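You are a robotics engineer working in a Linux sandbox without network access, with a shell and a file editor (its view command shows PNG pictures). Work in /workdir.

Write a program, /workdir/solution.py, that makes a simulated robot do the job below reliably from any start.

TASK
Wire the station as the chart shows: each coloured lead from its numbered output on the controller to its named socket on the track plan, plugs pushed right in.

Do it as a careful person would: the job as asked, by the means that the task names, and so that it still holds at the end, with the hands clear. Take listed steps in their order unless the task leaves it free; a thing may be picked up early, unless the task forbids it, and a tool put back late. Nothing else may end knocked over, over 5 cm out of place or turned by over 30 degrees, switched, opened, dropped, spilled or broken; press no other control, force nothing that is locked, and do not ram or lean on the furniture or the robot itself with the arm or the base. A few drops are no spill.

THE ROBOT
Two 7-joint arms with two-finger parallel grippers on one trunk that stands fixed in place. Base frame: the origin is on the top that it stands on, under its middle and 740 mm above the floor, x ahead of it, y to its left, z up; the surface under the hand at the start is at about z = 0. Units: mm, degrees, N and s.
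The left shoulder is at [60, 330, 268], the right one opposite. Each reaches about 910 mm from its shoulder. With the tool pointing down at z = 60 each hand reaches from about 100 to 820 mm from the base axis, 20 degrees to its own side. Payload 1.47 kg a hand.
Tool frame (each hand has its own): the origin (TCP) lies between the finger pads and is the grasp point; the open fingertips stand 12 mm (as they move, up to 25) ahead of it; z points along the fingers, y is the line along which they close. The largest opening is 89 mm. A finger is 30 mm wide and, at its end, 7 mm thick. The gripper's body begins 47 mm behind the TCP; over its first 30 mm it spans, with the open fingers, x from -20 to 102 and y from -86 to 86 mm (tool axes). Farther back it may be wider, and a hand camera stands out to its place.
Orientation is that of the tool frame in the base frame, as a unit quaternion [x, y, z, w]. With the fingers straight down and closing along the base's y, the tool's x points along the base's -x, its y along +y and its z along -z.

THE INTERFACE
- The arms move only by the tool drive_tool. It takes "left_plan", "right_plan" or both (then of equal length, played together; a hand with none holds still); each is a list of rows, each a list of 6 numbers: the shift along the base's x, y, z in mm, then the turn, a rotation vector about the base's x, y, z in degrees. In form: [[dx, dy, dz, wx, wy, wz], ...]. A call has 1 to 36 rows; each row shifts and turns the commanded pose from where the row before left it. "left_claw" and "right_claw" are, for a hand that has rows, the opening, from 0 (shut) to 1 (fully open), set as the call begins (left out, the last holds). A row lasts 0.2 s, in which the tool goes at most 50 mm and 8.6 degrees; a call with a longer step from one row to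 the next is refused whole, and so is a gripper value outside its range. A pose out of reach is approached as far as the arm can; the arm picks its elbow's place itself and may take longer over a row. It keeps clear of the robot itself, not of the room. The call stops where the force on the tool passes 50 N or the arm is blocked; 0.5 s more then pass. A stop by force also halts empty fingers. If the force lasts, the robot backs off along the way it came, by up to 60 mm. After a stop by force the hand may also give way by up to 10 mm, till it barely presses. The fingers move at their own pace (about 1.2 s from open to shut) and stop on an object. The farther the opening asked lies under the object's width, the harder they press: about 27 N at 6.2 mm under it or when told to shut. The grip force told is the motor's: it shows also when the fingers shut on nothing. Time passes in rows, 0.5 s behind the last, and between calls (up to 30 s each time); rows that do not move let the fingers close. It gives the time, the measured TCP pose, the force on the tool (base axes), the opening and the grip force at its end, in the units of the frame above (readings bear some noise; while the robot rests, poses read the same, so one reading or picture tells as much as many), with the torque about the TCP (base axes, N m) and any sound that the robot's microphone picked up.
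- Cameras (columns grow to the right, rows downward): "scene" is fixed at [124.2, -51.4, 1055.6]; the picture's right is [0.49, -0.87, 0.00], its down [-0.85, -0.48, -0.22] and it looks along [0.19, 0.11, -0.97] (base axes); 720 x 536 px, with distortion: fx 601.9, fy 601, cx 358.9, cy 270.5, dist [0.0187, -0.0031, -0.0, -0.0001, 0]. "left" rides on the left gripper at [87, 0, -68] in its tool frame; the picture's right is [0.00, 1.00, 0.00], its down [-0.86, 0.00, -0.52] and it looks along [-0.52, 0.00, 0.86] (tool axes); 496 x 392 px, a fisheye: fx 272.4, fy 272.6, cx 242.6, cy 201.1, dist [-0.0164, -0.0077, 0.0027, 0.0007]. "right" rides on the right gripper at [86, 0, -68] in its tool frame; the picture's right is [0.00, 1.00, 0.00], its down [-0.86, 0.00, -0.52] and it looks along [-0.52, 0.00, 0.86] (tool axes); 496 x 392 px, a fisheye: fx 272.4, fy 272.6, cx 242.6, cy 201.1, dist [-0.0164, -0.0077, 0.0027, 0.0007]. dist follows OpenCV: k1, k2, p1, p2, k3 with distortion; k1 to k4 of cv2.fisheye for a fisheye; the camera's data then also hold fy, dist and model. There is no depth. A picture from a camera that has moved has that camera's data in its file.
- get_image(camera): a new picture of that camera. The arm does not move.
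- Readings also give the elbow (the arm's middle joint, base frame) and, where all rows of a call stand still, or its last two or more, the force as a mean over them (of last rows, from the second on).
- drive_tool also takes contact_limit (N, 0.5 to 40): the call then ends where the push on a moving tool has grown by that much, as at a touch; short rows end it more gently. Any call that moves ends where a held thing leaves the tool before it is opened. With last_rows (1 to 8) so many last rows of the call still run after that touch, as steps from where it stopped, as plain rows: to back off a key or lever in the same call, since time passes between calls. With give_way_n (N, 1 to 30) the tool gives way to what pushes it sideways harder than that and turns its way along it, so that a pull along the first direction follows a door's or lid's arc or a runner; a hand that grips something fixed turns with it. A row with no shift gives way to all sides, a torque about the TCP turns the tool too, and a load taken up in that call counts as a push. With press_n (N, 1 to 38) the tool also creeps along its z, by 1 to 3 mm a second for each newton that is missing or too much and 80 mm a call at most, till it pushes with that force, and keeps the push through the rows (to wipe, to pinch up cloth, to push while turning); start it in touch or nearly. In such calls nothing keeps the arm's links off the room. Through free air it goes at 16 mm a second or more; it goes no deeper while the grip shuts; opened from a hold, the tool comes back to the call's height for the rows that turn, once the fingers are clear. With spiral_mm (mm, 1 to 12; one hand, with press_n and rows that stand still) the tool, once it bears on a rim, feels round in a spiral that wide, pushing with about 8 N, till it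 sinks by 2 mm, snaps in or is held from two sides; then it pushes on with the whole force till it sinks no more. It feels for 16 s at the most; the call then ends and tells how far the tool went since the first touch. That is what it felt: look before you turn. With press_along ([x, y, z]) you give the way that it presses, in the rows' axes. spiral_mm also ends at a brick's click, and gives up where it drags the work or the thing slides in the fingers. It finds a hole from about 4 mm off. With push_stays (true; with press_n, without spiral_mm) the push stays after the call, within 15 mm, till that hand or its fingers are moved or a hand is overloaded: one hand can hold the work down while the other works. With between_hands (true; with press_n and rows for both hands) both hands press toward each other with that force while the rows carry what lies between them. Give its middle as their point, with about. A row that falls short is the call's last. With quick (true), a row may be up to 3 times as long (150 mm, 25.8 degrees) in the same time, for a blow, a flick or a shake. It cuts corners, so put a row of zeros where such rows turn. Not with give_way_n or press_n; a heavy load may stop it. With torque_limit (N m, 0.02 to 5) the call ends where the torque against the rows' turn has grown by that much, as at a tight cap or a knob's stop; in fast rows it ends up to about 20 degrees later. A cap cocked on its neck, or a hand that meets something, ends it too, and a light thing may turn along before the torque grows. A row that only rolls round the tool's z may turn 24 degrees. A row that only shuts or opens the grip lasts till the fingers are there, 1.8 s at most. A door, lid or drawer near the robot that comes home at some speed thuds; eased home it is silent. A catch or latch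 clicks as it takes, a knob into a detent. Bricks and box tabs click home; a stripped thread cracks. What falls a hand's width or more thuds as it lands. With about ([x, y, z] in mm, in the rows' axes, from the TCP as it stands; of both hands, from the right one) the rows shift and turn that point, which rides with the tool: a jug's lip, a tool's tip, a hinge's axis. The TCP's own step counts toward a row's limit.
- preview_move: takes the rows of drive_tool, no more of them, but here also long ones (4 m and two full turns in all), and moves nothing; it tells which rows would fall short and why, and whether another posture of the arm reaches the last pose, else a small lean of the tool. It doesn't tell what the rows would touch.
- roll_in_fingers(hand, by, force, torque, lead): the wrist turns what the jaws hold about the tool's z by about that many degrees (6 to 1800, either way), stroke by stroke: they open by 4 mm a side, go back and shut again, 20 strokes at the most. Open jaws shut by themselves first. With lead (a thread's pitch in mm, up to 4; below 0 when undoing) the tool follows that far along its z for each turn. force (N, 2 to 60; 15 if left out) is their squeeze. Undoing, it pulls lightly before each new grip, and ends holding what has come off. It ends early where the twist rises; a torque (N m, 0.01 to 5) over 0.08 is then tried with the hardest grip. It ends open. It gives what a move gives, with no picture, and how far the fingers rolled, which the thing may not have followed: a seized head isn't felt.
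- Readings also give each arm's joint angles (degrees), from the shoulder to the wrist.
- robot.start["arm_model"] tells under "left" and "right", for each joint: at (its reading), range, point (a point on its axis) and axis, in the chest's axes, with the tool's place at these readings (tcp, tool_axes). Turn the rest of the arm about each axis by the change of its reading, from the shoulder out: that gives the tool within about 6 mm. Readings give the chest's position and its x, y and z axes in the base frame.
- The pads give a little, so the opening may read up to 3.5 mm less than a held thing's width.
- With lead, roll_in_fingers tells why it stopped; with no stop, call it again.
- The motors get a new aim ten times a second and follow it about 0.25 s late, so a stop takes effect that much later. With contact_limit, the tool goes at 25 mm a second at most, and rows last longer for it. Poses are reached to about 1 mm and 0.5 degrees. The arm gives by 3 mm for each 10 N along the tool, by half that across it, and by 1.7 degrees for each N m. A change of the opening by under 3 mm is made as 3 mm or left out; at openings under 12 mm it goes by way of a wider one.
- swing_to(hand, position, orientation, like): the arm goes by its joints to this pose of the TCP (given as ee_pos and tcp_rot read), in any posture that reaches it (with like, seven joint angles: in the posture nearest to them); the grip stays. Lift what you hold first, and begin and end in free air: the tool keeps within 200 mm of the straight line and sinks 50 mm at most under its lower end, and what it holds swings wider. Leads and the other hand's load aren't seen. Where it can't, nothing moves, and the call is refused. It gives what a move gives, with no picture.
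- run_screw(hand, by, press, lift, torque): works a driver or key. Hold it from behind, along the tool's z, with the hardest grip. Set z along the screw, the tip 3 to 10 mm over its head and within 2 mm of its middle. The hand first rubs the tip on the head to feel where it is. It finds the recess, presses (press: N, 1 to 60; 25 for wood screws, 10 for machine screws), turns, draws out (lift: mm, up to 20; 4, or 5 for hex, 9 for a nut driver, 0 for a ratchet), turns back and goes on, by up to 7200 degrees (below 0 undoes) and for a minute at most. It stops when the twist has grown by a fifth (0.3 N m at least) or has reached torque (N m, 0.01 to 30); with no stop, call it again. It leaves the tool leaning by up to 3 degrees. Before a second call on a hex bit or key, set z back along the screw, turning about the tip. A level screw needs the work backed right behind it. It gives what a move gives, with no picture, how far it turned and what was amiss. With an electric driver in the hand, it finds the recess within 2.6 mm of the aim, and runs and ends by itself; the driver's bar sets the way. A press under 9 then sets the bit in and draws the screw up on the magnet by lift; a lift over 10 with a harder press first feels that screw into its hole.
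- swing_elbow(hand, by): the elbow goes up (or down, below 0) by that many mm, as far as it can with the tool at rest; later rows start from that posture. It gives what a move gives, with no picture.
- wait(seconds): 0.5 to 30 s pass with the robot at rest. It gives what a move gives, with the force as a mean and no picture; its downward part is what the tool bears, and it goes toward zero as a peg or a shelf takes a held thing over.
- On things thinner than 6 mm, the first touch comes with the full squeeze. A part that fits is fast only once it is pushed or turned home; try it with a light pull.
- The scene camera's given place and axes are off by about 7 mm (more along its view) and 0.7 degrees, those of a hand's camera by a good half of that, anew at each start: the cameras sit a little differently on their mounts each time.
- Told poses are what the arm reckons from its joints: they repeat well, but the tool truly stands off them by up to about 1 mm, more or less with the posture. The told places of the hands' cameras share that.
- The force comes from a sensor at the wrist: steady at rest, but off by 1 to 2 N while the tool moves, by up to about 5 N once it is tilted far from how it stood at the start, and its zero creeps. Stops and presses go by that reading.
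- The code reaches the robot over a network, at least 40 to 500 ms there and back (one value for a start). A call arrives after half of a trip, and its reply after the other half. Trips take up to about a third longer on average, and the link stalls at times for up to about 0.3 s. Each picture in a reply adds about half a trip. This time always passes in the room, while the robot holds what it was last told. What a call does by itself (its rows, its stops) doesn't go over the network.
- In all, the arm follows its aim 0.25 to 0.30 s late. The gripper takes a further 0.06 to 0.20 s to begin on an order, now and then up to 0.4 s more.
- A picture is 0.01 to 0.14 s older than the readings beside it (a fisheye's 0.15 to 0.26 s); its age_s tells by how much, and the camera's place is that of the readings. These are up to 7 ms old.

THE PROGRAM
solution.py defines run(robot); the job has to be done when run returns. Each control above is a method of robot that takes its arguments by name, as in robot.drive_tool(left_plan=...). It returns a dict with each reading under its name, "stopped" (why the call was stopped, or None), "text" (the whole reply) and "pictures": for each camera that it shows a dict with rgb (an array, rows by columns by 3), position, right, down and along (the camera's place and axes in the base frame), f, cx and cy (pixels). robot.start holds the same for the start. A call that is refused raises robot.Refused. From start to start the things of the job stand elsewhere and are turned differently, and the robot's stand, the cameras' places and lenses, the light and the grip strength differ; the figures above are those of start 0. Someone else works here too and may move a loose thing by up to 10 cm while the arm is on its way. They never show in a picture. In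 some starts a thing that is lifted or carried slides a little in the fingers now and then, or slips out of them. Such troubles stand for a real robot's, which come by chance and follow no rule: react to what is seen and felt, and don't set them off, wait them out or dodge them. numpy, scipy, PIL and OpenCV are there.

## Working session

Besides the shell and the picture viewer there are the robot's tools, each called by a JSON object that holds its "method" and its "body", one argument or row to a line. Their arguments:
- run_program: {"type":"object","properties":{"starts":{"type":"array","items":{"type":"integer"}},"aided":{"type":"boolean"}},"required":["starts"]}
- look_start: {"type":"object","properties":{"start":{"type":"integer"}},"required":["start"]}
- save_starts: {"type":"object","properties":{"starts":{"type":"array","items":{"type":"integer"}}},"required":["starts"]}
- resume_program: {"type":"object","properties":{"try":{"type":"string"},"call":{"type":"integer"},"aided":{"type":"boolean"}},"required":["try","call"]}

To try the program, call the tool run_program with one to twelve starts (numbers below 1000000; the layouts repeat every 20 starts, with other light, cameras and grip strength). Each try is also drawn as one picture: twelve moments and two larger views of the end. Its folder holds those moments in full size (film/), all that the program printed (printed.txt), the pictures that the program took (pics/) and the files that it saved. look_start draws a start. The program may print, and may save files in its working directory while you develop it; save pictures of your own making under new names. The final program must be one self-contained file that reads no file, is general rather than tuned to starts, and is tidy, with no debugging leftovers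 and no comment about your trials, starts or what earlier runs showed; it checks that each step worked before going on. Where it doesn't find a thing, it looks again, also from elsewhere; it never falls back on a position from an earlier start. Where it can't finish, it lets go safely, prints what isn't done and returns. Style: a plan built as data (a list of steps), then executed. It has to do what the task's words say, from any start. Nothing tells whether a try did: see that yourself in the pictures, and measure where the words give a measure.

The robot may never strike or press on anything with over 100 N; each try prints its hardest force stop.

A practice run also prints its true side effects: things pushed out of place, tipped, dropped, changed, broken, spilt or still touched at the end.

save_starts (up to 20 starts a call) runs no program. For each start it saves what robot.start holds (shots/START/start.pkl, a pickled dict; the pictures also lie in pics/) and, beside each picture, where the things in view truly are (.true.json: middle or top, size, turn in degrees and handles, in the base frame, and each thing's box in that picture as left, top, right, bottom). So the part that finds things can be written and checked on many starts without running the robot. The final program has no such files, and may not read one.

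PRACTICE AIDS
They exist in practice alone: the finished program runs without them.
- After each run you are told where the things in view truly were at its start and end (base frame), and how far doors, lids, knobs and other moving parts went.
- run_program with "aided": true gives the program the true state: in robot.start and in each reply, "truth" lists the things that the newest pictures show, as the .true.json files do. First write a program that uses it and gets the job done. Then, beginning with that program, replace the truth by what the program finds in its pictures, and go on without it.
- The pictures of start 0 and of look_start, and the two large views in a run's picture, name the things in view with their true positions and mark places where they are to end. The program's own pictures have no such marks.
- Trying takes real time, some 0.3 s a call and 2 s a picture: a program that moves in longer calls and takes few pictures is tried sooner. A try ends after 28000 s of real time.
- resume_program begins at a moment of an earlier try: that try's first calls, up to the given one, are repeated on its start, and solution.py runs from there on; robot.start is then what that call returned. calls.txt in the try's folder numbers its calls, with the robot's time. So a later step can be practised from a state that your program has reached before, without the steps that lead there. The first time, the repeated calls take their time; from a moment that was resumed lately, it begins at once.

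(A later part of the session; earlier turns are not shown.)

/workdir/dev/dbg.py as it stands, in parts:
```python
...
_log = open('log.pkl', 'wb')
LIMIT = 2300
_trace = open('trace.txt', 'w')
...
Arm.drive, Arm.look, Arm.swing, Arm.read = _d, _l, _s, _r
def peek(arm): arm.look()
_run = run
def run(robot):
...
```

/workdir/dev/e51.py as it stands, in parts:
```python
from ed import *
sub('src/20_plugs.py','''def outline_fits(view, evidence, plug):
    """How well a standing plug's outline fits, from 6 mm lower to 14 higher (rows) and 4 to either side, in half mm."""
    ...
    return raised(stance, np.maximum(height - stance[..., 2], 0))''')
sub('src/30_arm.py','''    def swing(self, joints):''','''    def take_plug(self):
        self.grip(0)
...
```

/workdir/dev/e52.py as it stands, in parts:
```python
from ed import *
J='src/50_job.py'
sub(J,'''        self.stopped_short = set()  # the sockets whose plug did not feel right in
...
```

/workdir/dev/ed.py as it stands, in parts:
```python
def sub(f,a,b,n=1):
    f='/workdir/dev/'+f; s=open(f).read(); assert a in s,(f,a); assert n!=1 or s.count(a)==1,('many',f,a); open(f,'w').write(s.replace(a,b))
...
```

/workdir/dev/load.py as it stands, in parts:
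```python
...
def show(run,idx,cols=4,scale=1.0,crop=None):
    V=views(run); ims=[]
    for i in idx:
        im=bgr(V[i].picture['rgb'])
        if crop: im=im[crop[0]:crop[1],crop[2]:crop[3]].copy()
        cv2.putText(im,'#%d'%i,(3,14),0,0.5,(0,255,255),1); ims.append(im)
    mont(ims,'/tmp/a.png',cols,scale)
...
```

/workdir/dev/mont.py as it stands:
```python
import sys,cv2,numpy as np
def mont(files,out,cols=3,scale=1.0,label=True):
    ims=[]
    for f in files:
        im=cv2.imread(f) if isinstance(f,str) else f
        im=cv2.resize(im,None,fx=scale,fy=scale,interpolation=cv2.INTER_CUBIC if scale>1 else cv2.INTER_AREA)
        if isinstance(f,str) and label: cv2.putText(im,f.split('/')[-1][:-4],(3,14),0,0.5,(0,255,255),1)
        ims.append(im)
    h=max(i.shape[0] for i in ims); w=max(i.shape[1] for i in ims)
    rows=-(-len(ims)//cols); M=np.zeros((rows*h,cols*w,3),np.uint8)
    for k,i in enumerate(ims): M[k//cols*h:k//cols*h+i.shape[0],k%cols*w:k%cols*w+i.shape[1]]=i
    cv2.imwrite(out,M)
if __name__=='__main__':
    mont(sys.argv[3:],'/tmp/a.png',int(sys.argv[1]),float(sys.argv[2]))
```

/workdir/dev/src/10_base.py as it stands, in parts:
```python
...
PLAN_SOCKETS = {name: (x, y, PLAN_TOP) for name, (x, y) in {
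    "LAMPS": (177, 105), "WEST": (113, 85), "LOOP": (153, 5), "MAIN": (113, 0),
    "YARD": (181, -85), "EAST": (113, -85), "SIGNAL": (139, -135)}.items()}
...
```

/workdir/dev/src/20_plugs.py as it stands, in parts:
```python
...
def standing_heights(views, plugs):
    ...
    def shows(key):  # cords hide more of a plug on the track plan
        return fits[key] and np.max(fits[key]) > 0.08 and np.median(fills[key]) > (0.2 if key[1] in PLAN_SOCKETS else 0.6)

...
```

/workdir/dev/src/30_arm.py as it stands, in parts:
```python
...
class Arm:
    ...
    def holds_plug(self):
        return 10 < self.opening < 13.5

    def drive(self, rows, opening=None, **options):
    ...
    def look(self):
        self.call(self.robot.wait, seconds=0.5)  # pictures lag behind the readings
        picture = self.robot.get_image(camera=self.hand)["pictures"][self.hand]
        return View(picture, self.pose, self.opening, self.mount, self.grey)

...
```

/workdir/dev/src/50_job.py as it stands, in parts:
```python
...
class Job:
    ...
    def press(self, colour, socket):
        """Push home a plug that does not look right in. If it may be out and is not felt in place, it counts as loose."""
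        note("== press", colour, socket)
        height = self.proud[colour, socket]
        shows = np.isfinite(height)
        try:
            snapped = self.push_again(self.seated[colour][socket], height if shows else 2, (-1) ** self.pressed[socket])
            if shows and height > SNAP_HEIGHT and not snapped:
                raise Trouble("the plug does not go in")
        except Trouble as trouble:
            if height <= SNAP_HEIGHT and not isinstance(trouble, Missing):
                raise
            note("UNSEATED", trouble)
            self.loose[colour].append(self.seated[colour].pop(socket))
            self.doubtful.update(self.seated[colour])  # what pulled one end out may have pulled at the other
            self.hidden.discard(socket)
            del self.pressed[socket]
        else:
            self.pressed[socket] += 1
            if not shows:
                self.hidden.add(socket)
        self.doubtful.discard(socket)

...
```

```bash
cd /workdir; grep -v "^   \." runs/033_start123/trace.txt | grep -v "^[lr] [0-9]\|^  hop (0, 0)" | cut -c1-330 | head -190
```

```text
  fits {'MAIN': '0.49/0.68', 'output 3': '0.65/1.00', 'LAMPS': '0.63/0.93', 'output 6': '0.07/0.11', 'YARD': '0.54/0.78', 'output 2': '0.62/1.00', 'WEST': '0.42/0.99', 'output 5': '0.57/1.00', 'output 1': '0.69/1.00', 'LOOP': '0.10/0.00', 'output 7': '0.74/1.00', 'SIGNAL': '0.47/1.00', 'output 4': '0.64/1.00', 'EAST': '0.06/1.00
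  seated? {'MAIN': -0.5, 'output 3': 0.5, 'LAMPS': 1.0, 'output 6': inf, 'YARD': -1.0, 'output 2': 0.5, 'WEST': 1.5, 'output 5': 0.0, 'output 1': -1.0, 'LOOP': inf, 'output 7': -0.5, 'SIGNAL': 0.5, 'output 4': 0.0, 'EAST': inf}
== press orange output 6
  comb 1
    push 3 short -4.0 [-0.2 -0.2] 
  let go at 249 opening 0 
UNSEATED there is no plug between the fingers
== press blue LOOP
  comb 1
    push 3 short -3.8 [-0.8  0.4] 
  let go at 250 opening 0 
UNSEATED there is no plug between the fingers
== press white EAST
  comb -1
    push 3 short -0.4 [34.8 -0.1] 
  let go at 249 opening 0 
UNSEATED there is no plug between the fingers
== blue LOOP
  plug? blue 2 [-21.1 283.9  17.2] yaw 137.2 pitch -11.3  0.84 0.75
  plug? blue 2 [-21.8 284.3  18.6] yaw 316.0 pitch -0.2  1.00 0.84
  close look [ 0.3 -0.9  0. ] -1.3 0.86
  let go at 250 opening 0 
TROUBLE the fingers met something over the plug
== blue LOOP
  plug? blue 2 [-22.  283.9  18.1] yaw 313.5 pitch -0.8  1.00 0.85
  close look [ 1.  -0.1  0. ] -0.4 0.85
  down to [-0.2  0.6  2.1] touched 3.1
  carry yaw -61 cost 0.43 best -61
  socket [0.2 0.4 0. ]
    push 3.5 short 9.9 [-0.1  0.4] 
    push 9 short 8.4 [-0.9 -0.1] 
    push 16 short 1.0 [-1.1  0.3] SNAP
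    push 25 short 0.5 [-1.6  0.4] SNAP
  let go at 250 opening 0 
== orange output 6
  plug? orange 2 [ 43.7 -93.6  57.1] yaw 37.5 pitch 12.6  0.74 0.70
  close look [-0.2 -1.   0. ] 1.3 0.83
  down to [-0.5 -0.2 -2.8]  39.8
  carry yaw 29 cost 0.22 best 29
  socket None
    push 3.5 short 7.6 [ 0.3 -0.5] 
    push 9 short 6.4 [ 0.3 -1.1] 
    push 16 short 5.9 [-0.  -1.2] 
    push 25 short -1.6 [-1.  -0.9] 
TROUBLE (holding) the plug does not go in
  carry yaw 38 cost 0.00 best 38
  let go at 250 opening 0 
TROUBLE the plug does not go in
== orange output 6
  plug? orange 2 [ 42.5 -87.2  31.4] yaw 65.9 pitch 54.7  0.74 0.56
  plug? orange 2 [ 43.7 -87.1  28.6] yaw 63.4 pitch 53.4  0.47 0.21
  plug? orange 2 [ 41.2 -91.3  34.1] yaw 42.9 pitch 79.3  0.83 0.60
  plug? orange 2 [ 43.8 -86.8  34.4] yaw 86.5 pitch 62.3  0.68 0.56
  plug? orange 1 [ 37.2 -84.9  18. ] yaw 107.6 pitch -25.0  0.77 0.81
  plug? orange 1 [ 43.1 -84.4  28. ] yaw 66.2 pitch 25.0  0.70 0.70


  carry yaw -181 cost 1.48 best 179
  let go at 250 opening 0 
  plug? orange 2 [  1.2 192.8  18.1] yaw 0.4 pitch 2.1  0.99 0.81
  close look [ 0.5 -0.2  0. ] -0.7 0.82
  down to [ 0.9  1.2 -1.4] touched -0.2
  let go at 250 opening 0 
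TROUBLE the fingers did not close squarely on the plug
== orange output 6
  plug? orange 2 [ 10.9 187.7  18.6] yaw 0.3 pitch 1.8  0.99 0.78
  close look [-0.5  0.2  0. ] -0.5 0.80
  down to [ 0.4  0.1 -1.5]  -0.4
  let go at 250 opening 0 
TROUBLE the fingers did not close squarely on the plug
== orange output 6
  plug? orange 2 [ 19.1 193.9  17.5] yaw 341.5 pitch 0.6  0.87 0.70
  close look [-0.7  0.4  0. ] -0.1 0.88
  down to [ 0.8 -0.2 -1.2]  -0.1
  let go at 250 opening 0 
TROUBLE the fingers did not close squarely on the plug
== orange output 6
  plug? orange 2 [ 32.8 189.5  18.5] yaw 322.7 pitch -6.8  0.83 0.74
  close look [-0.3 -0.2  0. ] 0.3 0.88
  down to [ 0.3 -0.3  0.3] touched 1.2
  carry yaw 29 cost 0.34 best 29
  socket [-0.2  0.1  0. ]
    push 3.5 short 15.0 [-0.1  0.9] 
    push 9 short 15.1 [0.1 0.4] 
    push 16 short 14.4 [-1.1 -0.9] 
  hop (-2.5, 0)
    push 3.5 short 14.5 [-2.4 -0.4] 
    push 9 short 14.5 [-2.7 -0.1] 
    push 16 short 14.1 [-3.4 -0.9] 
  hop (-0.5, 2.3)
    push 3.5 short 14.2 [-0.5  2.1] 
    push 9 short 14.2 [-0.6  2.2] 
    push 16 short 13.7 [-0.6  1.9] 
  hop (-0.5, -2.3)
    push 3.5 short 13.5 [ 0.1 -3.1] 
    push 9 short 10.5 [-0.8 -3.1] 
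    push 16 short 9.7 [-1.6 -3.7] 
    push 25 short 7.8 [-4.3 -4.7] 
TROUBLE (holding) the plug does not go in
  carry yaw -41 cost 0.41 best -41
  let go at 250 opening 0 
TROUBLE the plug does not go in
== orange output 6
  plug? orange 2 [ 29.3 230.6  21.1] yaw 317.4 pitch 11.1  0.89 0.76
  close look [-0.2 -0.4  0. ] 0.6 0.84
  down to [ 0.   0.4 -4. ]  0.3
  let go at 248 opening 0 
TROUBLE the fingers did not close squarely on the plug
== white EAST
  plug? white 2 [ 139.9 -168.7   12.6] yaw 81.8 pitch 63.0  0.63 0.44
  plug? white 1 [-31.8 -83.9  54. ] yaw 346.0 pitch 50.0  0.51 0.52
  plug? white 1 [-14.4 -57.6 100. ] yaw 325.7 pitch 50.0  0.51 0.26
  plug? white 1 [22.1 11.  54. ] yaw 287.9 pitch 50.0  0.49 0.44
  plug? white 2 [21.4 74.1 42.8] yaw 270.9 pitch 1.4  0.65 0.51
  plug? white 2 [27.5 26.7 99.3] yaw 43.1 pitch -3.7  0.56 0.41
  plug? white 2 [24.7 52.3 63. ] yaw 83.0 pitch 30.1  0.53 0.45
  plug? white 2 [ 20.9 -48.8  44.4] yaw 69.9 pitch 62.4  0.51 0.44
  plug? white 2 [ 141.6 -167.4   10. ] yaw 14.6 pitch -43.1  0.63 0.71
  plug? white 2 [ 141.7 -168.2    9.7] yaw 181.3 pitch 61.3  0.59 0.65
  plug? white 2 [  -3.5 -164.4   13.7] yaw 177.0 pitch 44.5  0.73 0.70
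  plug? white 1 [ 139.5 -167.7   18. ] yaw 206.6 pitch 25.0  0.54 0.50
  plug? white 2 [168.8 -21.7  20.7] yaw 64.6 pitch -30.2  0.48 0.42
  plug? white 2 [ 21.7 -40.   47.3] yaw 265.2 pitch 45.1  0.46 0.37
  plug? white 2 [-28.1 -81.7  41.6] yaw 305.9 pitch 65.9  0.45 0.41
  plug? white 2 [112.9 103.8  39.1] yaw 45.3 pitch 69.4  0.50 0.39
  plug? white 2 [ 22.6 263.2  19.3] yaw 294.7 pitch 7.8  0.91 0.84
  plug? white 2 [ 22.5 263.8  19.4] yaw 294.8 pitch -1.7  0.97 0.82
  close look [ 1.2 -0.3  0. ] 2.5 0.76
  down to [0.4 0.3 1.9] touched 2.8
  carry yaw -61 cost 0.59 best -61
  socket [0.1 0.8 0. ]
    push 3.5 short 9.6 [-0.5  0.2] 
    push 9 short 6.4 [-0.6  0.4] 
    push 16 short 2.8 [-2.1  0.4] 
    push 25 short 1.2 [-2.2  0.7] SNAP
    push 25 short 0.8 [-2.4  1. ] SNAP
  let go at 249 opening 0 
  fits {'MAIN': '0.59/0.75', 'output 3': '0.64/0.98', 'LAMPS': '0.58/0.98', 'YARD': '0.53/0.99', 'output 2': '0.64/1.00', 'WEST': '0.29/0.38', 'output 5': '0.43/0.74', 'output 1': '0.72/1.00', 'LOOP': '0.25/0.94', 'output 7': '0.69/1.00', 'SIGNAL': '0.48/1.00', 'output 4': '0.54/1.00', 'EAST': '0.06/1.00'}
  seated? {'MAIN': -0.5, 'output 3': 0.0, 'LAMPS': 0.5, 'YARD': -1.0, 'output 2': 0.5, 'WEST': 2.0, 'output 5': 0.5, 'output 1': -0.5, 'LOOP': 0.5, 'output 7': 0.0, 'SIGNAL': 0.5, 'output 4': 0.0, 'EAST': inf}
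== press orange LAMPS
  comb -1
    push 3 short -3.0 [33.8  1.1] SNAP
    push 25 short -0.2 [-1.2  0.2] 
  let go at 250 opening 0 
== press green WEST
  comb 1
    push 3 short -4.0 [-0.4  0. ] 
      text: right joints allow a turn about the tool's z of: [200.0, -190.0] stopped in row 10 (right hand): the held thing left the tool; the commanded pose is now the measured one
    push 25 short 1.4 [-1.5  1.3] 
  let go at 153 opening 23 NOT SHUT
== press blue output 1
    push 25 short 0.2 [-2. -1.] 
  let go at 249 opening 0 
== press white output 4
  let go at 249 opening 0 
TROUBLE the fingers met something over the plug
== press white output 4
  let go at 250 opening 0 
TROUBLE the fingers met something over the plug
== press white output 4
    push 25 short 1.5 [0.1 0.6] 
  let go at 250 opening 0 
== press white EAST
    push 25 short 0.8 [-0.6  0.1] 
  let go at 249 opening 0 
== orange output 6
  plug? orange 1 [ 14.7 179.6  24. ] yaw 267.4 pitch -25.0  0.79 0.82
  plug? orange 2 [ 15.  181.1  23.3] yaw 260.0 pitch 44.6  0.80 0.75
  close look [ 1.1 -2.8  0. ] 0.3 0.87
  down to [ 0.4 -0.3 -3.1]  10.5
  carry yaw 29 cost 1.17 best 29
  socket [-0.7  0.4  0. ]
    push 3.5 short 9.0 [-0.3 -0. ] 
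    push 9 short 9.0 [-0.4  0. ] 
    push 16 short 8.8 [-0.6  0.3] 
  hop (-2.5, 0)
    push 3.5 short 9.0 [-2.8  0.6] 
    push 9 short 8.9 [-2.8  0.7] 
    push 16 short 8.8 [-3.   0.5] 
  hop (-0.5, 2.3)
    push 3.5 short 9.0 [-0.5  2.8] 
    push 9 short 9.0 [-0.6  2.9] 
    push 16 short 8.9 [-0.8  3.3] 
  hop (-0.5, -2.3)
    push 3.5 short 8.7 [-0.8 -2.1] 
    push 9 short 8.7 [-1.  -2.1] 
    push 16 short 8.6 [-1.2 -1.9] 
  hop (2.5, 0)
    push 3.5 short 8.7 [2.3 0.2] 
    push 9 short 8.7 [2.2 0.3] 
```

View /workdir/runs/033_start123/film.png

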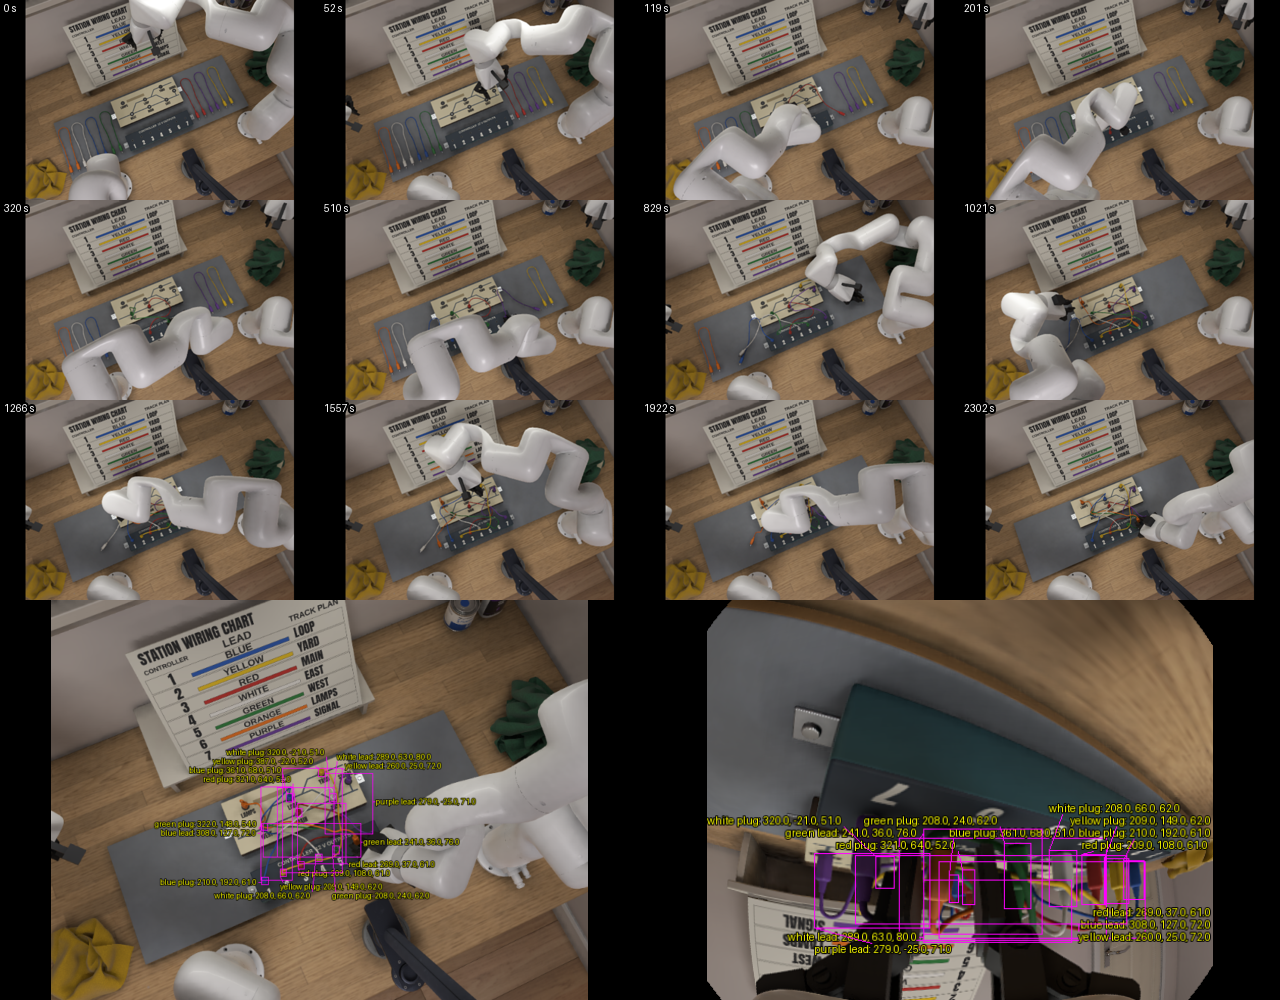

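```bash
cd /workdir; awk '/^== orange output 6/{p=1} /^== white EAST/{p=0} /^== press/{p=0} p' runs/033_start123/trace.txt | grep -B3 -A1 "close look\|TROUBLE\|  socket" | grep "look #\|close\|TROUBLE\|socket\|op 1[0-9]\.\|op [0-9]\." | cut -c1-130 | head -90; grep -n "down to" -A1 runs/033_start123/trace.txt | grep -o "down to.*\|op [0-9.]*" | paste - - 
```

```text
   .178 l look #23
  close look [-0.2 -1.   0. ] 1.3 0.83
   .183 t1325 l n=17 {'contact_limit': 15} at 188.8 -28.0 155.4 err -0.0 0.1 0.4/0.2 F 0.5 -1.4 -1.3 op 12.4 J [41, 6, 51, 130, -4
   .185 l look #24
  socket None
   .186 t1329 l n=9 {'contact_limit': 8} at 188.0 -28.4 95.2 err -0.8 -0.3 0.1/0.2 F 0.3 -0.9 0.3 op 12.4 J [40, 18, 52, 130, -50,
   .191 t1340 l n=21 {'contact_limit': 25} at 188.4 -29.4 78.5 err -1.0 -0.2 20.4/0.4 F 0.5 -0.5 4.9 op 12.4 J [42, 21, 50, 130, -
   .192 t1341 l n=4  at 189.6 -28.0 93.0 err 1.2 1.4 -2.1/0.7 F 0.3 -0.9 -1.0 op 12.4 J [41, 18, 51, 130, -51, 75, -28] 
TROUBLE (holding) the plug does not go in
   .199 t1364 l n=1  at 281.0 -5.8 250.0 err 0.7 0.0 0.0/0.2 F 0.1 -1.2 -0.8 op 0.0 J [23, -9, 14, 127, 38, 77, -120] 
TROUBLE the plug does not go in
   .302 l look #49
  close look [ 0.5 -0.2  0. ] -0.7 0.82
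   .312 t1543 l n=1  at 266.0 258.0 249.8 err -1.2 -0.3 -0.2/0.2 F 0.0 -1.2 -0.5 op 0.0 J [102, -42, -79, 124, -8, 113, -136] 
TROUBLE the fingers did not close squarely on the plug
   .325 r look #52
  close look [-0.5  0.2  0. ] -0.5 0.80
   .334 t1583 r n=1  at 270.5 250.5 249.7 err -1.1 -1.4 -0.3/0.3 F -1.0 0.6 0.2 op 0.0 J [43, 69, 54, 25, -3, 112, -103] 
TROUBLE the fingers did not close squarely on the plug
   .353 r look #55
  close look [-0.7  0.4  0. ] -0.1 0.88
   .363 t1636 r n=1  at 280.7 241.6 250.3 err 0.3 0.1 0.3/0.3 F -1.1 0.7 0.1 op 0.0 J [11, 72, 84, 71, -16, 82, -84] 
TROUBLE the fingers did not close squarely on the plug
   .378 l look #58
  close look [-0.3 -0.2  0. ] 0.3 0.88
   .384 t1680 l n=34 {'contact_limit': 15} at 186.8 -27.2 154.4 err -1.5 1.2 -0.6/0.6 F 0.3 -0.8 -1.0 op 12.4 J [109, 0, -22, 133,
   .386 l look #59
  socket [-0.2  0.1  0. ]
   .387 t1684 l n=9 {'contact_limit': 8} at 187.7 -26.8 97.5 err -0.5 1.6 0.5/0.6 F 0.1 -1.1 -0.7 op 12.4 J [107, 7, -21, 135, -34
   .410 t1715 l n=23 {'contact_limit': 25} at 186.7 -34.6 89.8 err -1.9 -2.2 29.8/0.6 F -1.9 1.2 2.3 op 12.7 J [104, 9, -18, 134, 
   .411 t1716 l n=2  at 187.3 -35.8 96.5 err 0.6 -1.2 -0.5/0.4 F 0.3 -0.8 -0.8 op 12.4 J [104, 8, -18, 133, -34, 60, -42] 
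TROUBLE (holding) the plug does not go in
   .418 t1751 l n=1  at 273.2 270.7 249.8 err -0.1 0.2 -0.2/0.2 F -0.1 -1.3 -0.7 op 0.0 J [122, -43, -79, 122, -23, 125, -156] 
TROUBLE the plug does not go in
   .429 l look #62
  close look [-0.2 -0.4  0. ] 0.6 0.84
   .439 t1786 l n=1  at 276.3 263.3 248.5 err -0.3 0.3 -1.5/0.3 F 0.3 -1.5 -0.9 op 0.0 J [124, -54, -75, 122, -27, 127, -148] 
TROUBLE the fingers did not close squarely on the plug
   .685 r look #97
  close look [ 1.1 -2.8  0. ] 0.3 0.87
   .691 t2231 r n=34 {'contact_limit': 15} at 189.4 -27.5 154.9 err -0.8 0.5 -0.1/0.3 F -0.1 1.7 -2.2 op 12.1 J [106, -40, -28, 16
   .693 r look #98
  socket [-0.7  0.4  0. ]
   .694 t2235 r n=9 {'contact_limit': 8} at 189.1 -27.8 93.9 err -0.8 0.2 -0.3/0.4 F -1.2 0.0 -1.2 op 12.1 J [105, -24, -33, 167, 
down to [-0.2  0.6  2.1] touched 3.1	op 12.1
down to [-0.5 -0.2 -2.8]  39.8	op 12.4
down to [ 0.9  1.2 -1.4] touched -0.2	op 17.1
down to [ 0.4  0.1 -1.5]  -0.4	op 17.1
down to [ 0.8 -0.2 -1.2]  -0.1	op 17.1
down to [ 0.3 -0.3  0.3] touched 1.2	op 12.4
down to [ 0.   0.4 -4. ]  0.3	op 16.4
down to [0.4 0.3 1.9] touched 2.8	op 12.1
down to [ 0.4 -0.3 -3.1]  10.5	op 12.1
```

```bash
cd /workdir/dev; python3 - <<'E'
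from load import *
show('033_start123',[23,24,49,52,55,58,59,62,97,98],4,1.25,crop=(60,340,70,420))
E
```

```text
(no output)
```

View /tmp/a.png

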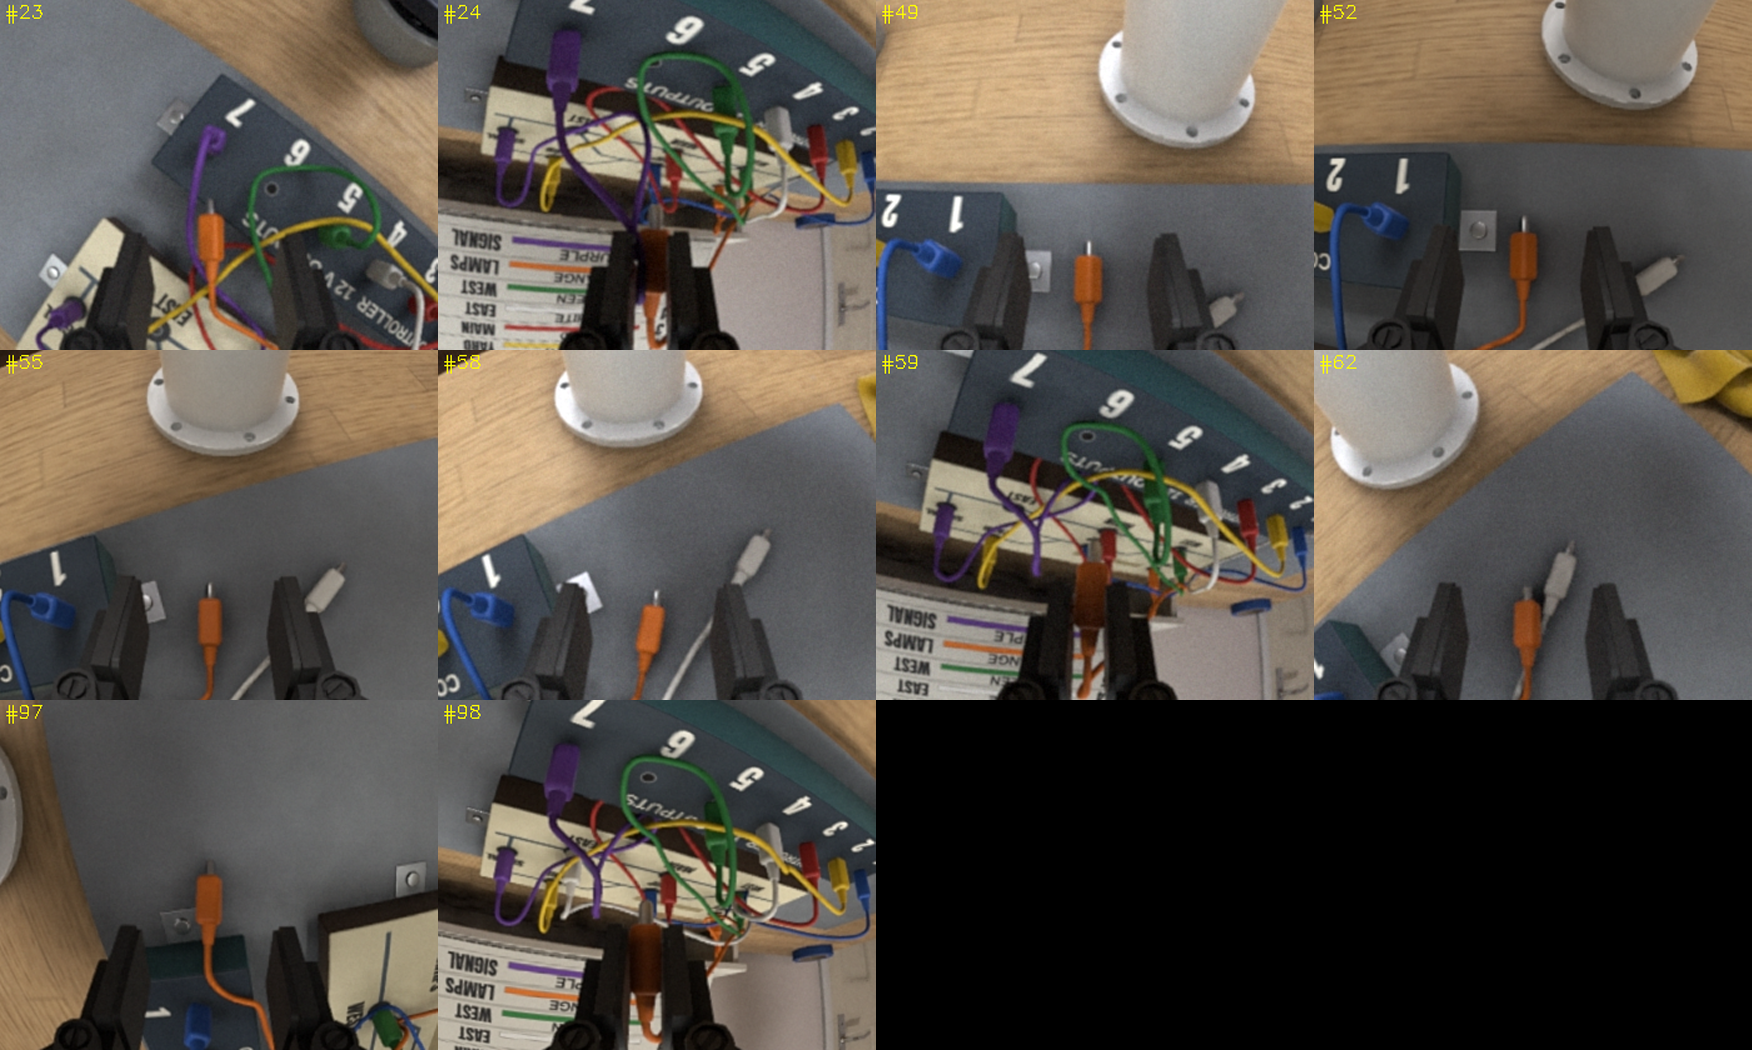

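```bash
cd /workdir; awk '/^== press green WEST/{p=1} /^== press blue output/{p=0} p' runs/033_start123/trace.txt | cut -c1-220;  awk '/^== press white output 4/{c++} c==1' runs/033_start123/trace.txt | cut -c1-220
```

```text
== press green WEST
r 0.40 s25 k-90 | l 0.58 s20 k90 | l 0.58 s42 k-90 | r 0.67 s30 k-90
   .587 t2017 r swing at 328.8 166.3 154.8 J [54, 48, 18, 60, -16, 100, -4] off 1.3 
   .588 t2018 r n=1  at 332.6 183.5 155.1 err -0.5 0.6 0.1/0.1 F -0.9 -0.2 -0.8 op 22.9 J [56, 53, 18, 49, -16, 104, -5] 
   .589 t2022 r n=10 {'contact_limit': 6} at 328.6 166.9 73.2 err 0.1 0.2 0.2/0.1 F -0.2 0.9 0.1 op 22.9 J [53, 52, 18, 67, -17, 89, -3] 
   .590 t2023 r n=1 {'contact_limit': 6} at 328.6 166.6 74.0 err 0.1 -0.1 -0.0/0.1 F -0.2 0.6 -0.3 op 22.9 J [53, 51, 18, 67, -17, 89, -3] 
  comb 1
   .591 t2025 r n=19 {'contact_limit': 3} at 328.6 167.0 67.0 err 0.1 0.3 18.0/0.1 F -0.9 0.3 0.4 op 22.9 J [53, 52, 18, 67, -17, 88, -3] stopped in row 8 (right hand): the force on the tool changed by as much as was ask
    push 3 short -4.0 [-0.4  0. ] 
   .592 t2026 r n=1  at 328.5 166.4 67.5 err -0.1 -0.6 -0.2/0.0 F -0.7 0.6 0.2 op 22.9 J [53, 52, 18, 67, -17, 88, -3] 
   .593 t2028 r n=8 {'contact_limit': 6} at 321.9 141.8 68.9 err 3.2 9.4 1.2/0.0 F 0.2 -0.2 1.1 op 23.2 J [50, 46, 18, 78, -16, 84, -2] stopped in row 8 (right hand): the force on the tool changed by as much as was asked
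   .594 t2029 r n=2 {'contact_limit': 6} at 321.6 141.9 73.1 err -0.3 0.1 -1.8/0.1 F -0.4 0.6 -1.1 op 22.9 J [50, 45, 18, 78, -16, 85, -2] 
   .595 t2031 r n=3 {'contact_limit': 6} at 328.5 166.6 72.0 err 0.0 -0.1 -1.0/0.1 F -0.7 -0.2 -0.8 op 22.9 J [53, 51, 18, 67, -17, 89, -3] 
   .596 t2032 r n=2  at 328.3 166.3 72.6 err -0.1 -0.4 -1.5/0.1 F -0.6 0.0 -0.9 op 22.9 J [53, 51, 18, 67, -17, 89, -3] 
   .597 t2033 r n=1  at 328.5 166.2 72.7 err 0.1 -0.5 -1.4/0.1 F -0.2 -0.6 -0.2 op 12.4 J [53, 51, 18, 67, -17, 89, -3] 
   .598 t2036 r n=19 {'contact_limit': 25} at 330.1 167.7 72.4 err 1.7 1.0 23.4/0.7 F -0.7 -2.4 3.3 op 12.1 J [53, 52, 18, 65, -17, 90, -3] stopped in row 10 (right hand): the held thing left the tool; the commanded pose
      text: right joints allow a turn about the tool's z of: [200.0, -190.0] stopped in row 10 (right hand): the held thing left the tool; the commanded pose is now the measured one
    push 25 short 1.4 [-1.5  1.3] 
   .599 t2038 r n=1  at 330.3 167.7 72.5 err 0.2 0.0 0.1/0.2 F -0.7 -0.2 -0.8 op 23.2 J [53, 52, 18, 65, -17, 90, -3] 
   .600 t2040 r n=5 {'contact_limit': 6} at 334.0 184.2 106.8 err -0.9 -0.1 -1.7/0.2 F -0.8 0.0 -0.8 op 23.2 J [56, 56, 17, 54, -17, 98, -4] 
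   .601 t2043 r n=6 {'contact_limit': 6} at 334.6 184.6 153.3 err -0.3 0.3 -1.7/0.2 F -0.6 0.3 -0.8 op 23.2 J [57, 55, 17, 47, -16, 105, -5] 
  let go at 153 opening 23 NOT SHUT
== press white output 4
r 0.27 s30 k0 | r 0.29 s25 k0 | r 0.38 s20 k0 | l 0.44 s25 k0
   .615 t2073 r swing at 290.0 178.3 230.7 J [61, 30, 19, 77, -28, 91, -3] off 0.9 
   .616 t2074 r swing at 331.5 129.5 225.6 J [58, 16, 19, 105, -48, 75, -24] off 3.7 
   .617 t2076 r swing at 187.6 65.9 155.2 J [58, -6, 27, 139, -37, 50, -69] off 5.1 
   .618 t2077 r n=1  at 168.0 66.0 154.8 err -0.2 0.0 -0.2/0.3 F -0.4 0.1 -1.2 op 22.9 J [59, -6, 29, 139, -36, 52, -68] 
   .619 t2081 r n=10 {'contact_limit': 6} at 184.5 67.1 90.7 err -3.7 1.5 7.5/0.1 F -1.5 0.1 1.0 op 22.9 J [57, 4, 28, 140, -49, 45, -57] stopped in row 10 (right hand): the force on the tool changed by as much as was as
   .620 t2082 r n=1 {'contact_limit': 6} at 185.4 66.6 88.0 err -2.8 1.0 4.8/0.3 F -2.2 0.3 2.1 op 22.9 J [57, 5, 27, 140, -50, 44, -56] stopped in row 1 (right hand): the force on the tool changed by as much as was aske
   .621 t2083 r n=1  at 185.4 66.5 87.9 err 0.0 -0.1 -0.1/0.0 F -2.1 0.3 1.9 op 22.9 J [57, 5, 27, 140, -50, 44, -56] 
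   .622 t2086 r n=5 {'contact_limit': 6} at 165.0 65.7 121.9 err -0.3 -1.2 -0.7/0.2 F -1.0 -0.2 -1.3 op 22.9 J [58, -1, 30, 140, -41, 48, -61] 
   .623 t2087 r n=4 {'contact_limit': 6} at 165.3 65.8 154.0 err -0.0 -1.1 -1.0/0.2 F -0.8 -0.2 -0.7 op 22.9 J [58, -6, 30, 139, -36, 51, -67] 
   .624 t2092 r n=11 {'contact_limit': 6} at 165.6 65.3 249.3 err 0.3 -1.6 -0.7/0.4 F -1.3 0.1 -1.0 op 22.9 J [60, -15, 28, 132, -26, 63, -80] 
   .625 t2093 r n=1  at 165.6 65.3 249.3 err 0.3 -1.6 -0.7/0.3 F -1.1 0.0 -1.1 op 0.0 J [60, -15, 28, 132, -26, 63, -80] 
  let go at 249 opening 0 
TROUBLE the fingers met something over the plug
```

```bash
cd /workdir/dev; cat > e53.py <<'E'
from ed import *
J='src/50_job.py'
sub(J,'''            self.doubtful.update(self.seated[colour])  # what pulled one end out may have pulled at the other
''','')
sub('src/30_arm.py','''        return 10 < self.opening < 13.5
''','''        """Whether the fingers stand as wide as a plug is over its faces or over its edges."""
        return 10 < self.opening < 13.5 or 16.7 < self.opening < 17.7
''')
sub('dbg.py','LIMIT = 2300','LIMIT = 4200')
sub('dbg.py','def peek(arm): arm.look()\n','')
E
python3 e53.py; ./build.sh h_res.py
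```

```text
1558 ../solution.py
```

{"method": "resume_program", "body": {
  "try": "032_start123",
  "call": 566
}}

```text
start 123: the program ran to its end; ended at 1869 s after 496 calls; force stops 0; side effects: none; picture: runs/034_start123/film.png
truly, at the start (base frame, mm): red lead middle [309.0, -141.0, 14.0]; red plug middle [199.0, -122.0, 18.0], turned 89.0 degrees; red plug middle [198.0, -155.0, 18.0], turned 89.0 degrees; blue lead middle [317.0, 336.0, 14.0]; blue plug middle [207.0, 355.0, 18.0], turned 89.0 degrees; blue plug middle [207.0, 322.0, 18.0], turned 89.0 degrees; yellow lead middle [307.0, -281.0, 14.0]; yellow plug middle [197.0, -262.0, 18.0], turned 89.0 degrees; yellow plug middle [196.0, -295.0, 18.0], turned 89.0 degrees; green lead middle [316.0, 269.0, 14.0]; green plug middle [206.0, 288.0, 18.0], turned 89.0 degrees; green plug middle [206.0, 255.0, 18.0], turned 89.0 degrees; white lead middle [318.0, 403.0, 14.0]; white plug middle [209.0, 422.0, 18.0], turned 89.0 degrees; white plug middle [208.0, 389.0, 18.0], turned 89.0 degrees; purple lead middle [308.0, -211.0, 14.0]
truly, at the end (base frame, mm): red lead middle [269.0, 36.0, 63.0]; red plug middle [321.0, 64.0, 52.0], turned 93.0 degrees; red plug middle [209.0, 108.0, 61.0], turned 148.0 degrees; blue lead middle [303.0, 122.0, 73.0]; blue plug middle [361.0, 68.0, 51.0], turned 28.0 degrees; blue plug middle [211.0, 192.0, 62.0], turned 149.0 degrees; yellow lead middle [264.0, 19.0, 77.0]; yellow plug middle [387.0, -22.0, 51.0], turned 13.0 degrees; yellow plug middle [209.0, 149.0, 62.0], turned 102.0 degrees; green lead middle [231.0, 45.0, 80.0]; green plug middle [209.0, 24.0, 62.0], turned 43.0 degrees; green plug middle [322.0, 149.0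, 52.0], turned 74.0 degrees; white lead middle [284.0, 50.0, 73.0]; white plug middle [319.0, -21.0, 51.0], turned -77.0 degrees; white plug middle [208.0, 66.0, 61.0], turned 89.0 degrees; purple lead middle [262.0, -28.0, 69.0]
Could not plug the blue lead into LOOP: the fingers met something over the plug
Could not plug the white lead into EAST: the plug does not go in
The station is wired.
cpu 35 t 1869 calls 483
```

```bash
cd /workdir; grep -v "^   \." runs/034_start123/trace.txt | grep -v "^[lr] [0-9]\|^  hop\|plug?\|push 3.5\|push 9" | cut -c1-340 | head -90
```

```text
  fits {'MAIN': '0.48/0.68', 'output 3': '0.66/1.00', 'LAMPS': '0.62/0.91', 'output 6': '0.07/0.10', 'YARD': '0.53/0.80', 'output 2': '0.62/1.00', 'WEST': '0.41/0.98', 'output 5': '0.57/1.00', 'output 1': '0.70/1.00', 'LOOP': '0.12/0.00', 'output 7': '0.73/1.00', 'SIGNAL': '0.48/0.99', 'output 4': '0.63/1.00', 'EAST': '0.06/1.00'}
  seated? {'MAIN': -0.5, 'output 3': 0.5, 'LAMPS': 1.5, 'output 6': inf, 'YARD': -1.0, 'output 2': 0.5, 'WEST': 2.0, 'output 5': 0.0, 'output 1': -1.0, 'LOOP': inf, 'output 7': -0.5, 'SIGNAL': 0.5, 'output 4': 0.0, 'EAST': inf}
== press orange output 6
  comb 1
    push 3 short -3.1 [-0.4  0.1] 
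  let go at 250 opening 0 
UNSEATED there is no plug between the fingers
== press green WEST
  comb -1
    push 3 short -3.9 [36.  -0.7] 
    push 25 short -1.3 [-0.8 -0.2] 
  let go at 249 opening 0 
== press blue LOOP
  comb 1
    push 3 short -4.0 [-0.1  0.3] 
  let go at 249 opening 0 
UNSEATED there is no plug between the fingers
== press white EAST
  comb -1
    push 3 short -0.6 [34.3  0.5] 
  let go at 249 opening 0 
UNSEATED there is no plug between the fingers
== blue LOOP
  close look [ 0.6 -0.8  0. ] -0.7 0.86
  let go at 249 opening 0 
TROUBLE the fingers met something over the plug
== blue LOOP
  close look [ 0.8 -0.3  0. ] -0.5 0.86
  down to [-0.1  0.3  4. ] touched 5.0
  carry yaw -61 cost 0.44 best -61
  socket [0.4 0.7 0. ]
    push 16 short 0.8 [-1.  -0.1] SNAP
    push 25 short -3.5 [-2.1 -0.2] SNAP
  let go at 249 opening 0 
== orange output 6
  close look [ 1.1 -0.4  0. ] 0.6 0.89
  down to [-0.3 -0.4 -2.8]  39.2
  carry yaw 29 cost 0.24 best 29
  socket [-0.6  0.   0. ]
    push 16 short 0.9 [-0.1 -0.4] SNAP
    push 25 short 0.6 [-0.7 -0.6] SNAP
  let go at 249 opening 0 
== white EAST


  carry yaw 39 cost 0.50 best 39
  let go at 250 opening 0 
SWING the left arm refuses a move: it found no way there; nothing moved [85, -97, -58, 164, -45, 109, -105] None
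SWING the left arm refuses a move: it found no way there; nothing moved [85, -97, -58, 164, -45, 109, -105] None
SWING the left arm refuses a move: it found no way there; nothing moved [85, -97, -58, 164, -45, 109, -105] None
SWING the left arm refuses a move: it found no way there; nothing moved [85, -97, -58, 164, -45, 109, -105] None
SWING the left arm refuses a move: it found no way there; nothing moved [85, -97, -58, 164, -45, 109, -105] None
SWING the left arm refuses a move: it found no way there; nothing moved [85, -97, -58, 164, -45, 109, -105] None
SWING the left arm refuses a move: it found no way there; nothing moved [85, -97, -58, 164, -45, 109, -105] None
  close look [ 1.2 -0.5  0. ] -0.2 0.82
  down to [ 0.4 -0.2 -0.9] touched 0.1
  carry yaw -61 cost 0.55 best -61
  socket [0.2 0.4 0. ]
    push 16 short 8.1 [-1.1  0.3] 
    push 25 short 8.0 [-1.2  0.8] 
TROUBLE (holding) the plug does not go in
  carry yaw -41 cost 0.02 best -41
  let go at 249 opening 0 
TROUBLE the plug does not go in
== white EAST
  close look [-0.4  0.6  0. ] -0.1 0.79
  down to [ 0.2 -0.1 -1.3]  -0.2
  carry yaw -76 cost 0.85 best -76
  socket [0.5 1.2 0. ]
    push 16 short 9.1 [-1.   0.1] 
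    push 16 short 4.6 [-3.8  0.3] 
    push 25 short 0.2 [-3.5  0. ] SNAP
    push 25 short 0.2 [-3.4  0.1] SNAP
  let go at 249 opening 0 
  fits {'MAIN': '0.59/0.98', 'output 3': '0.64/1.00', 'LAMPS': '0.58/1.00', 'output 6': '0.39/0.63', 'YARD': '0.54/0.99', 'output 2': '0.68/1.00', 'WEST': '0.46/0.41', 'output 5': '0.56/0.82', 'output 1': '0.70/1.00', 'LOOP': '0.25/0.69', 'output 7': '0.70/1.00', 'SIGNAL': '0.49/1.00', 'output 4': '0.62/1.00', 'EAST': '0.05/1.00'}
  seated? {'MAIN': -1.5, 'output 3': 0.0, 'LAMPS': 0.5, 'output 6': 0.5, 'YARD': -1.0, 'output 2': 0.5, 'WEST': 0.0, 'output 5': 0.5, 'output 1': -1.0, 'LOOP': 0.5, 'output 7': -0.5, 'SIGNAL': 0.0, 'output 4': -0.5, 'EAST': inf}
== press white EAST
    push 25 short 0.6 [-1.1  0.1] 
  let go at 249 opening 0 
  fits {'MAIN': '0.57/0.98', 'output 3': '0.64/1.00', 'LAMPS': '0.59/1.00', 'output 6': '0.47/0.63', 'YARD': '0.55/0.99', 'output 2': '0.59/1.00', 'WEST': '0.44/0.33', 'output 5': '0.55/0.90', 'output 1': '0.70/1.00', 'LOOP': '0.27/0.73', 'output 7': '0.70/1.00', 'SIGNAL': '0.50/1.00', 'output 4': '0.52/1.00', 'EAST': '0.06/1.00'}
  seated? {'MAIN': -1.0, 'output 3': 0.0, 'LAMPS': 0.5, 'output 6': 0.5, 'YARD': -0.5, 'output 2': 0.5, 'WEST': -0.5, 'output 5': 1.0, 'output 1': -0.5, 'LOOP': 0.5, 'output 7': -0.5, 'SIGNAL': 0.5, 'output 4': -0.5, 'EAST': inf}
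```

```bash
cd /workdir/dev; python3 - <<'E'
from ed import *
sub('src/20_plugs.py','(0.2 if key[1] in PLAN_SOCKETS else 0.6)','(0.2 if key[1] in PLAN_SOCKETS else 0.5)')
sub('dbg.py','LIMIT = 4200','LIMIT = 3200')
E
./build.sh; rm -rf src_v7; cp -r src src_v7
```

```text
1547 ../solution.py
```

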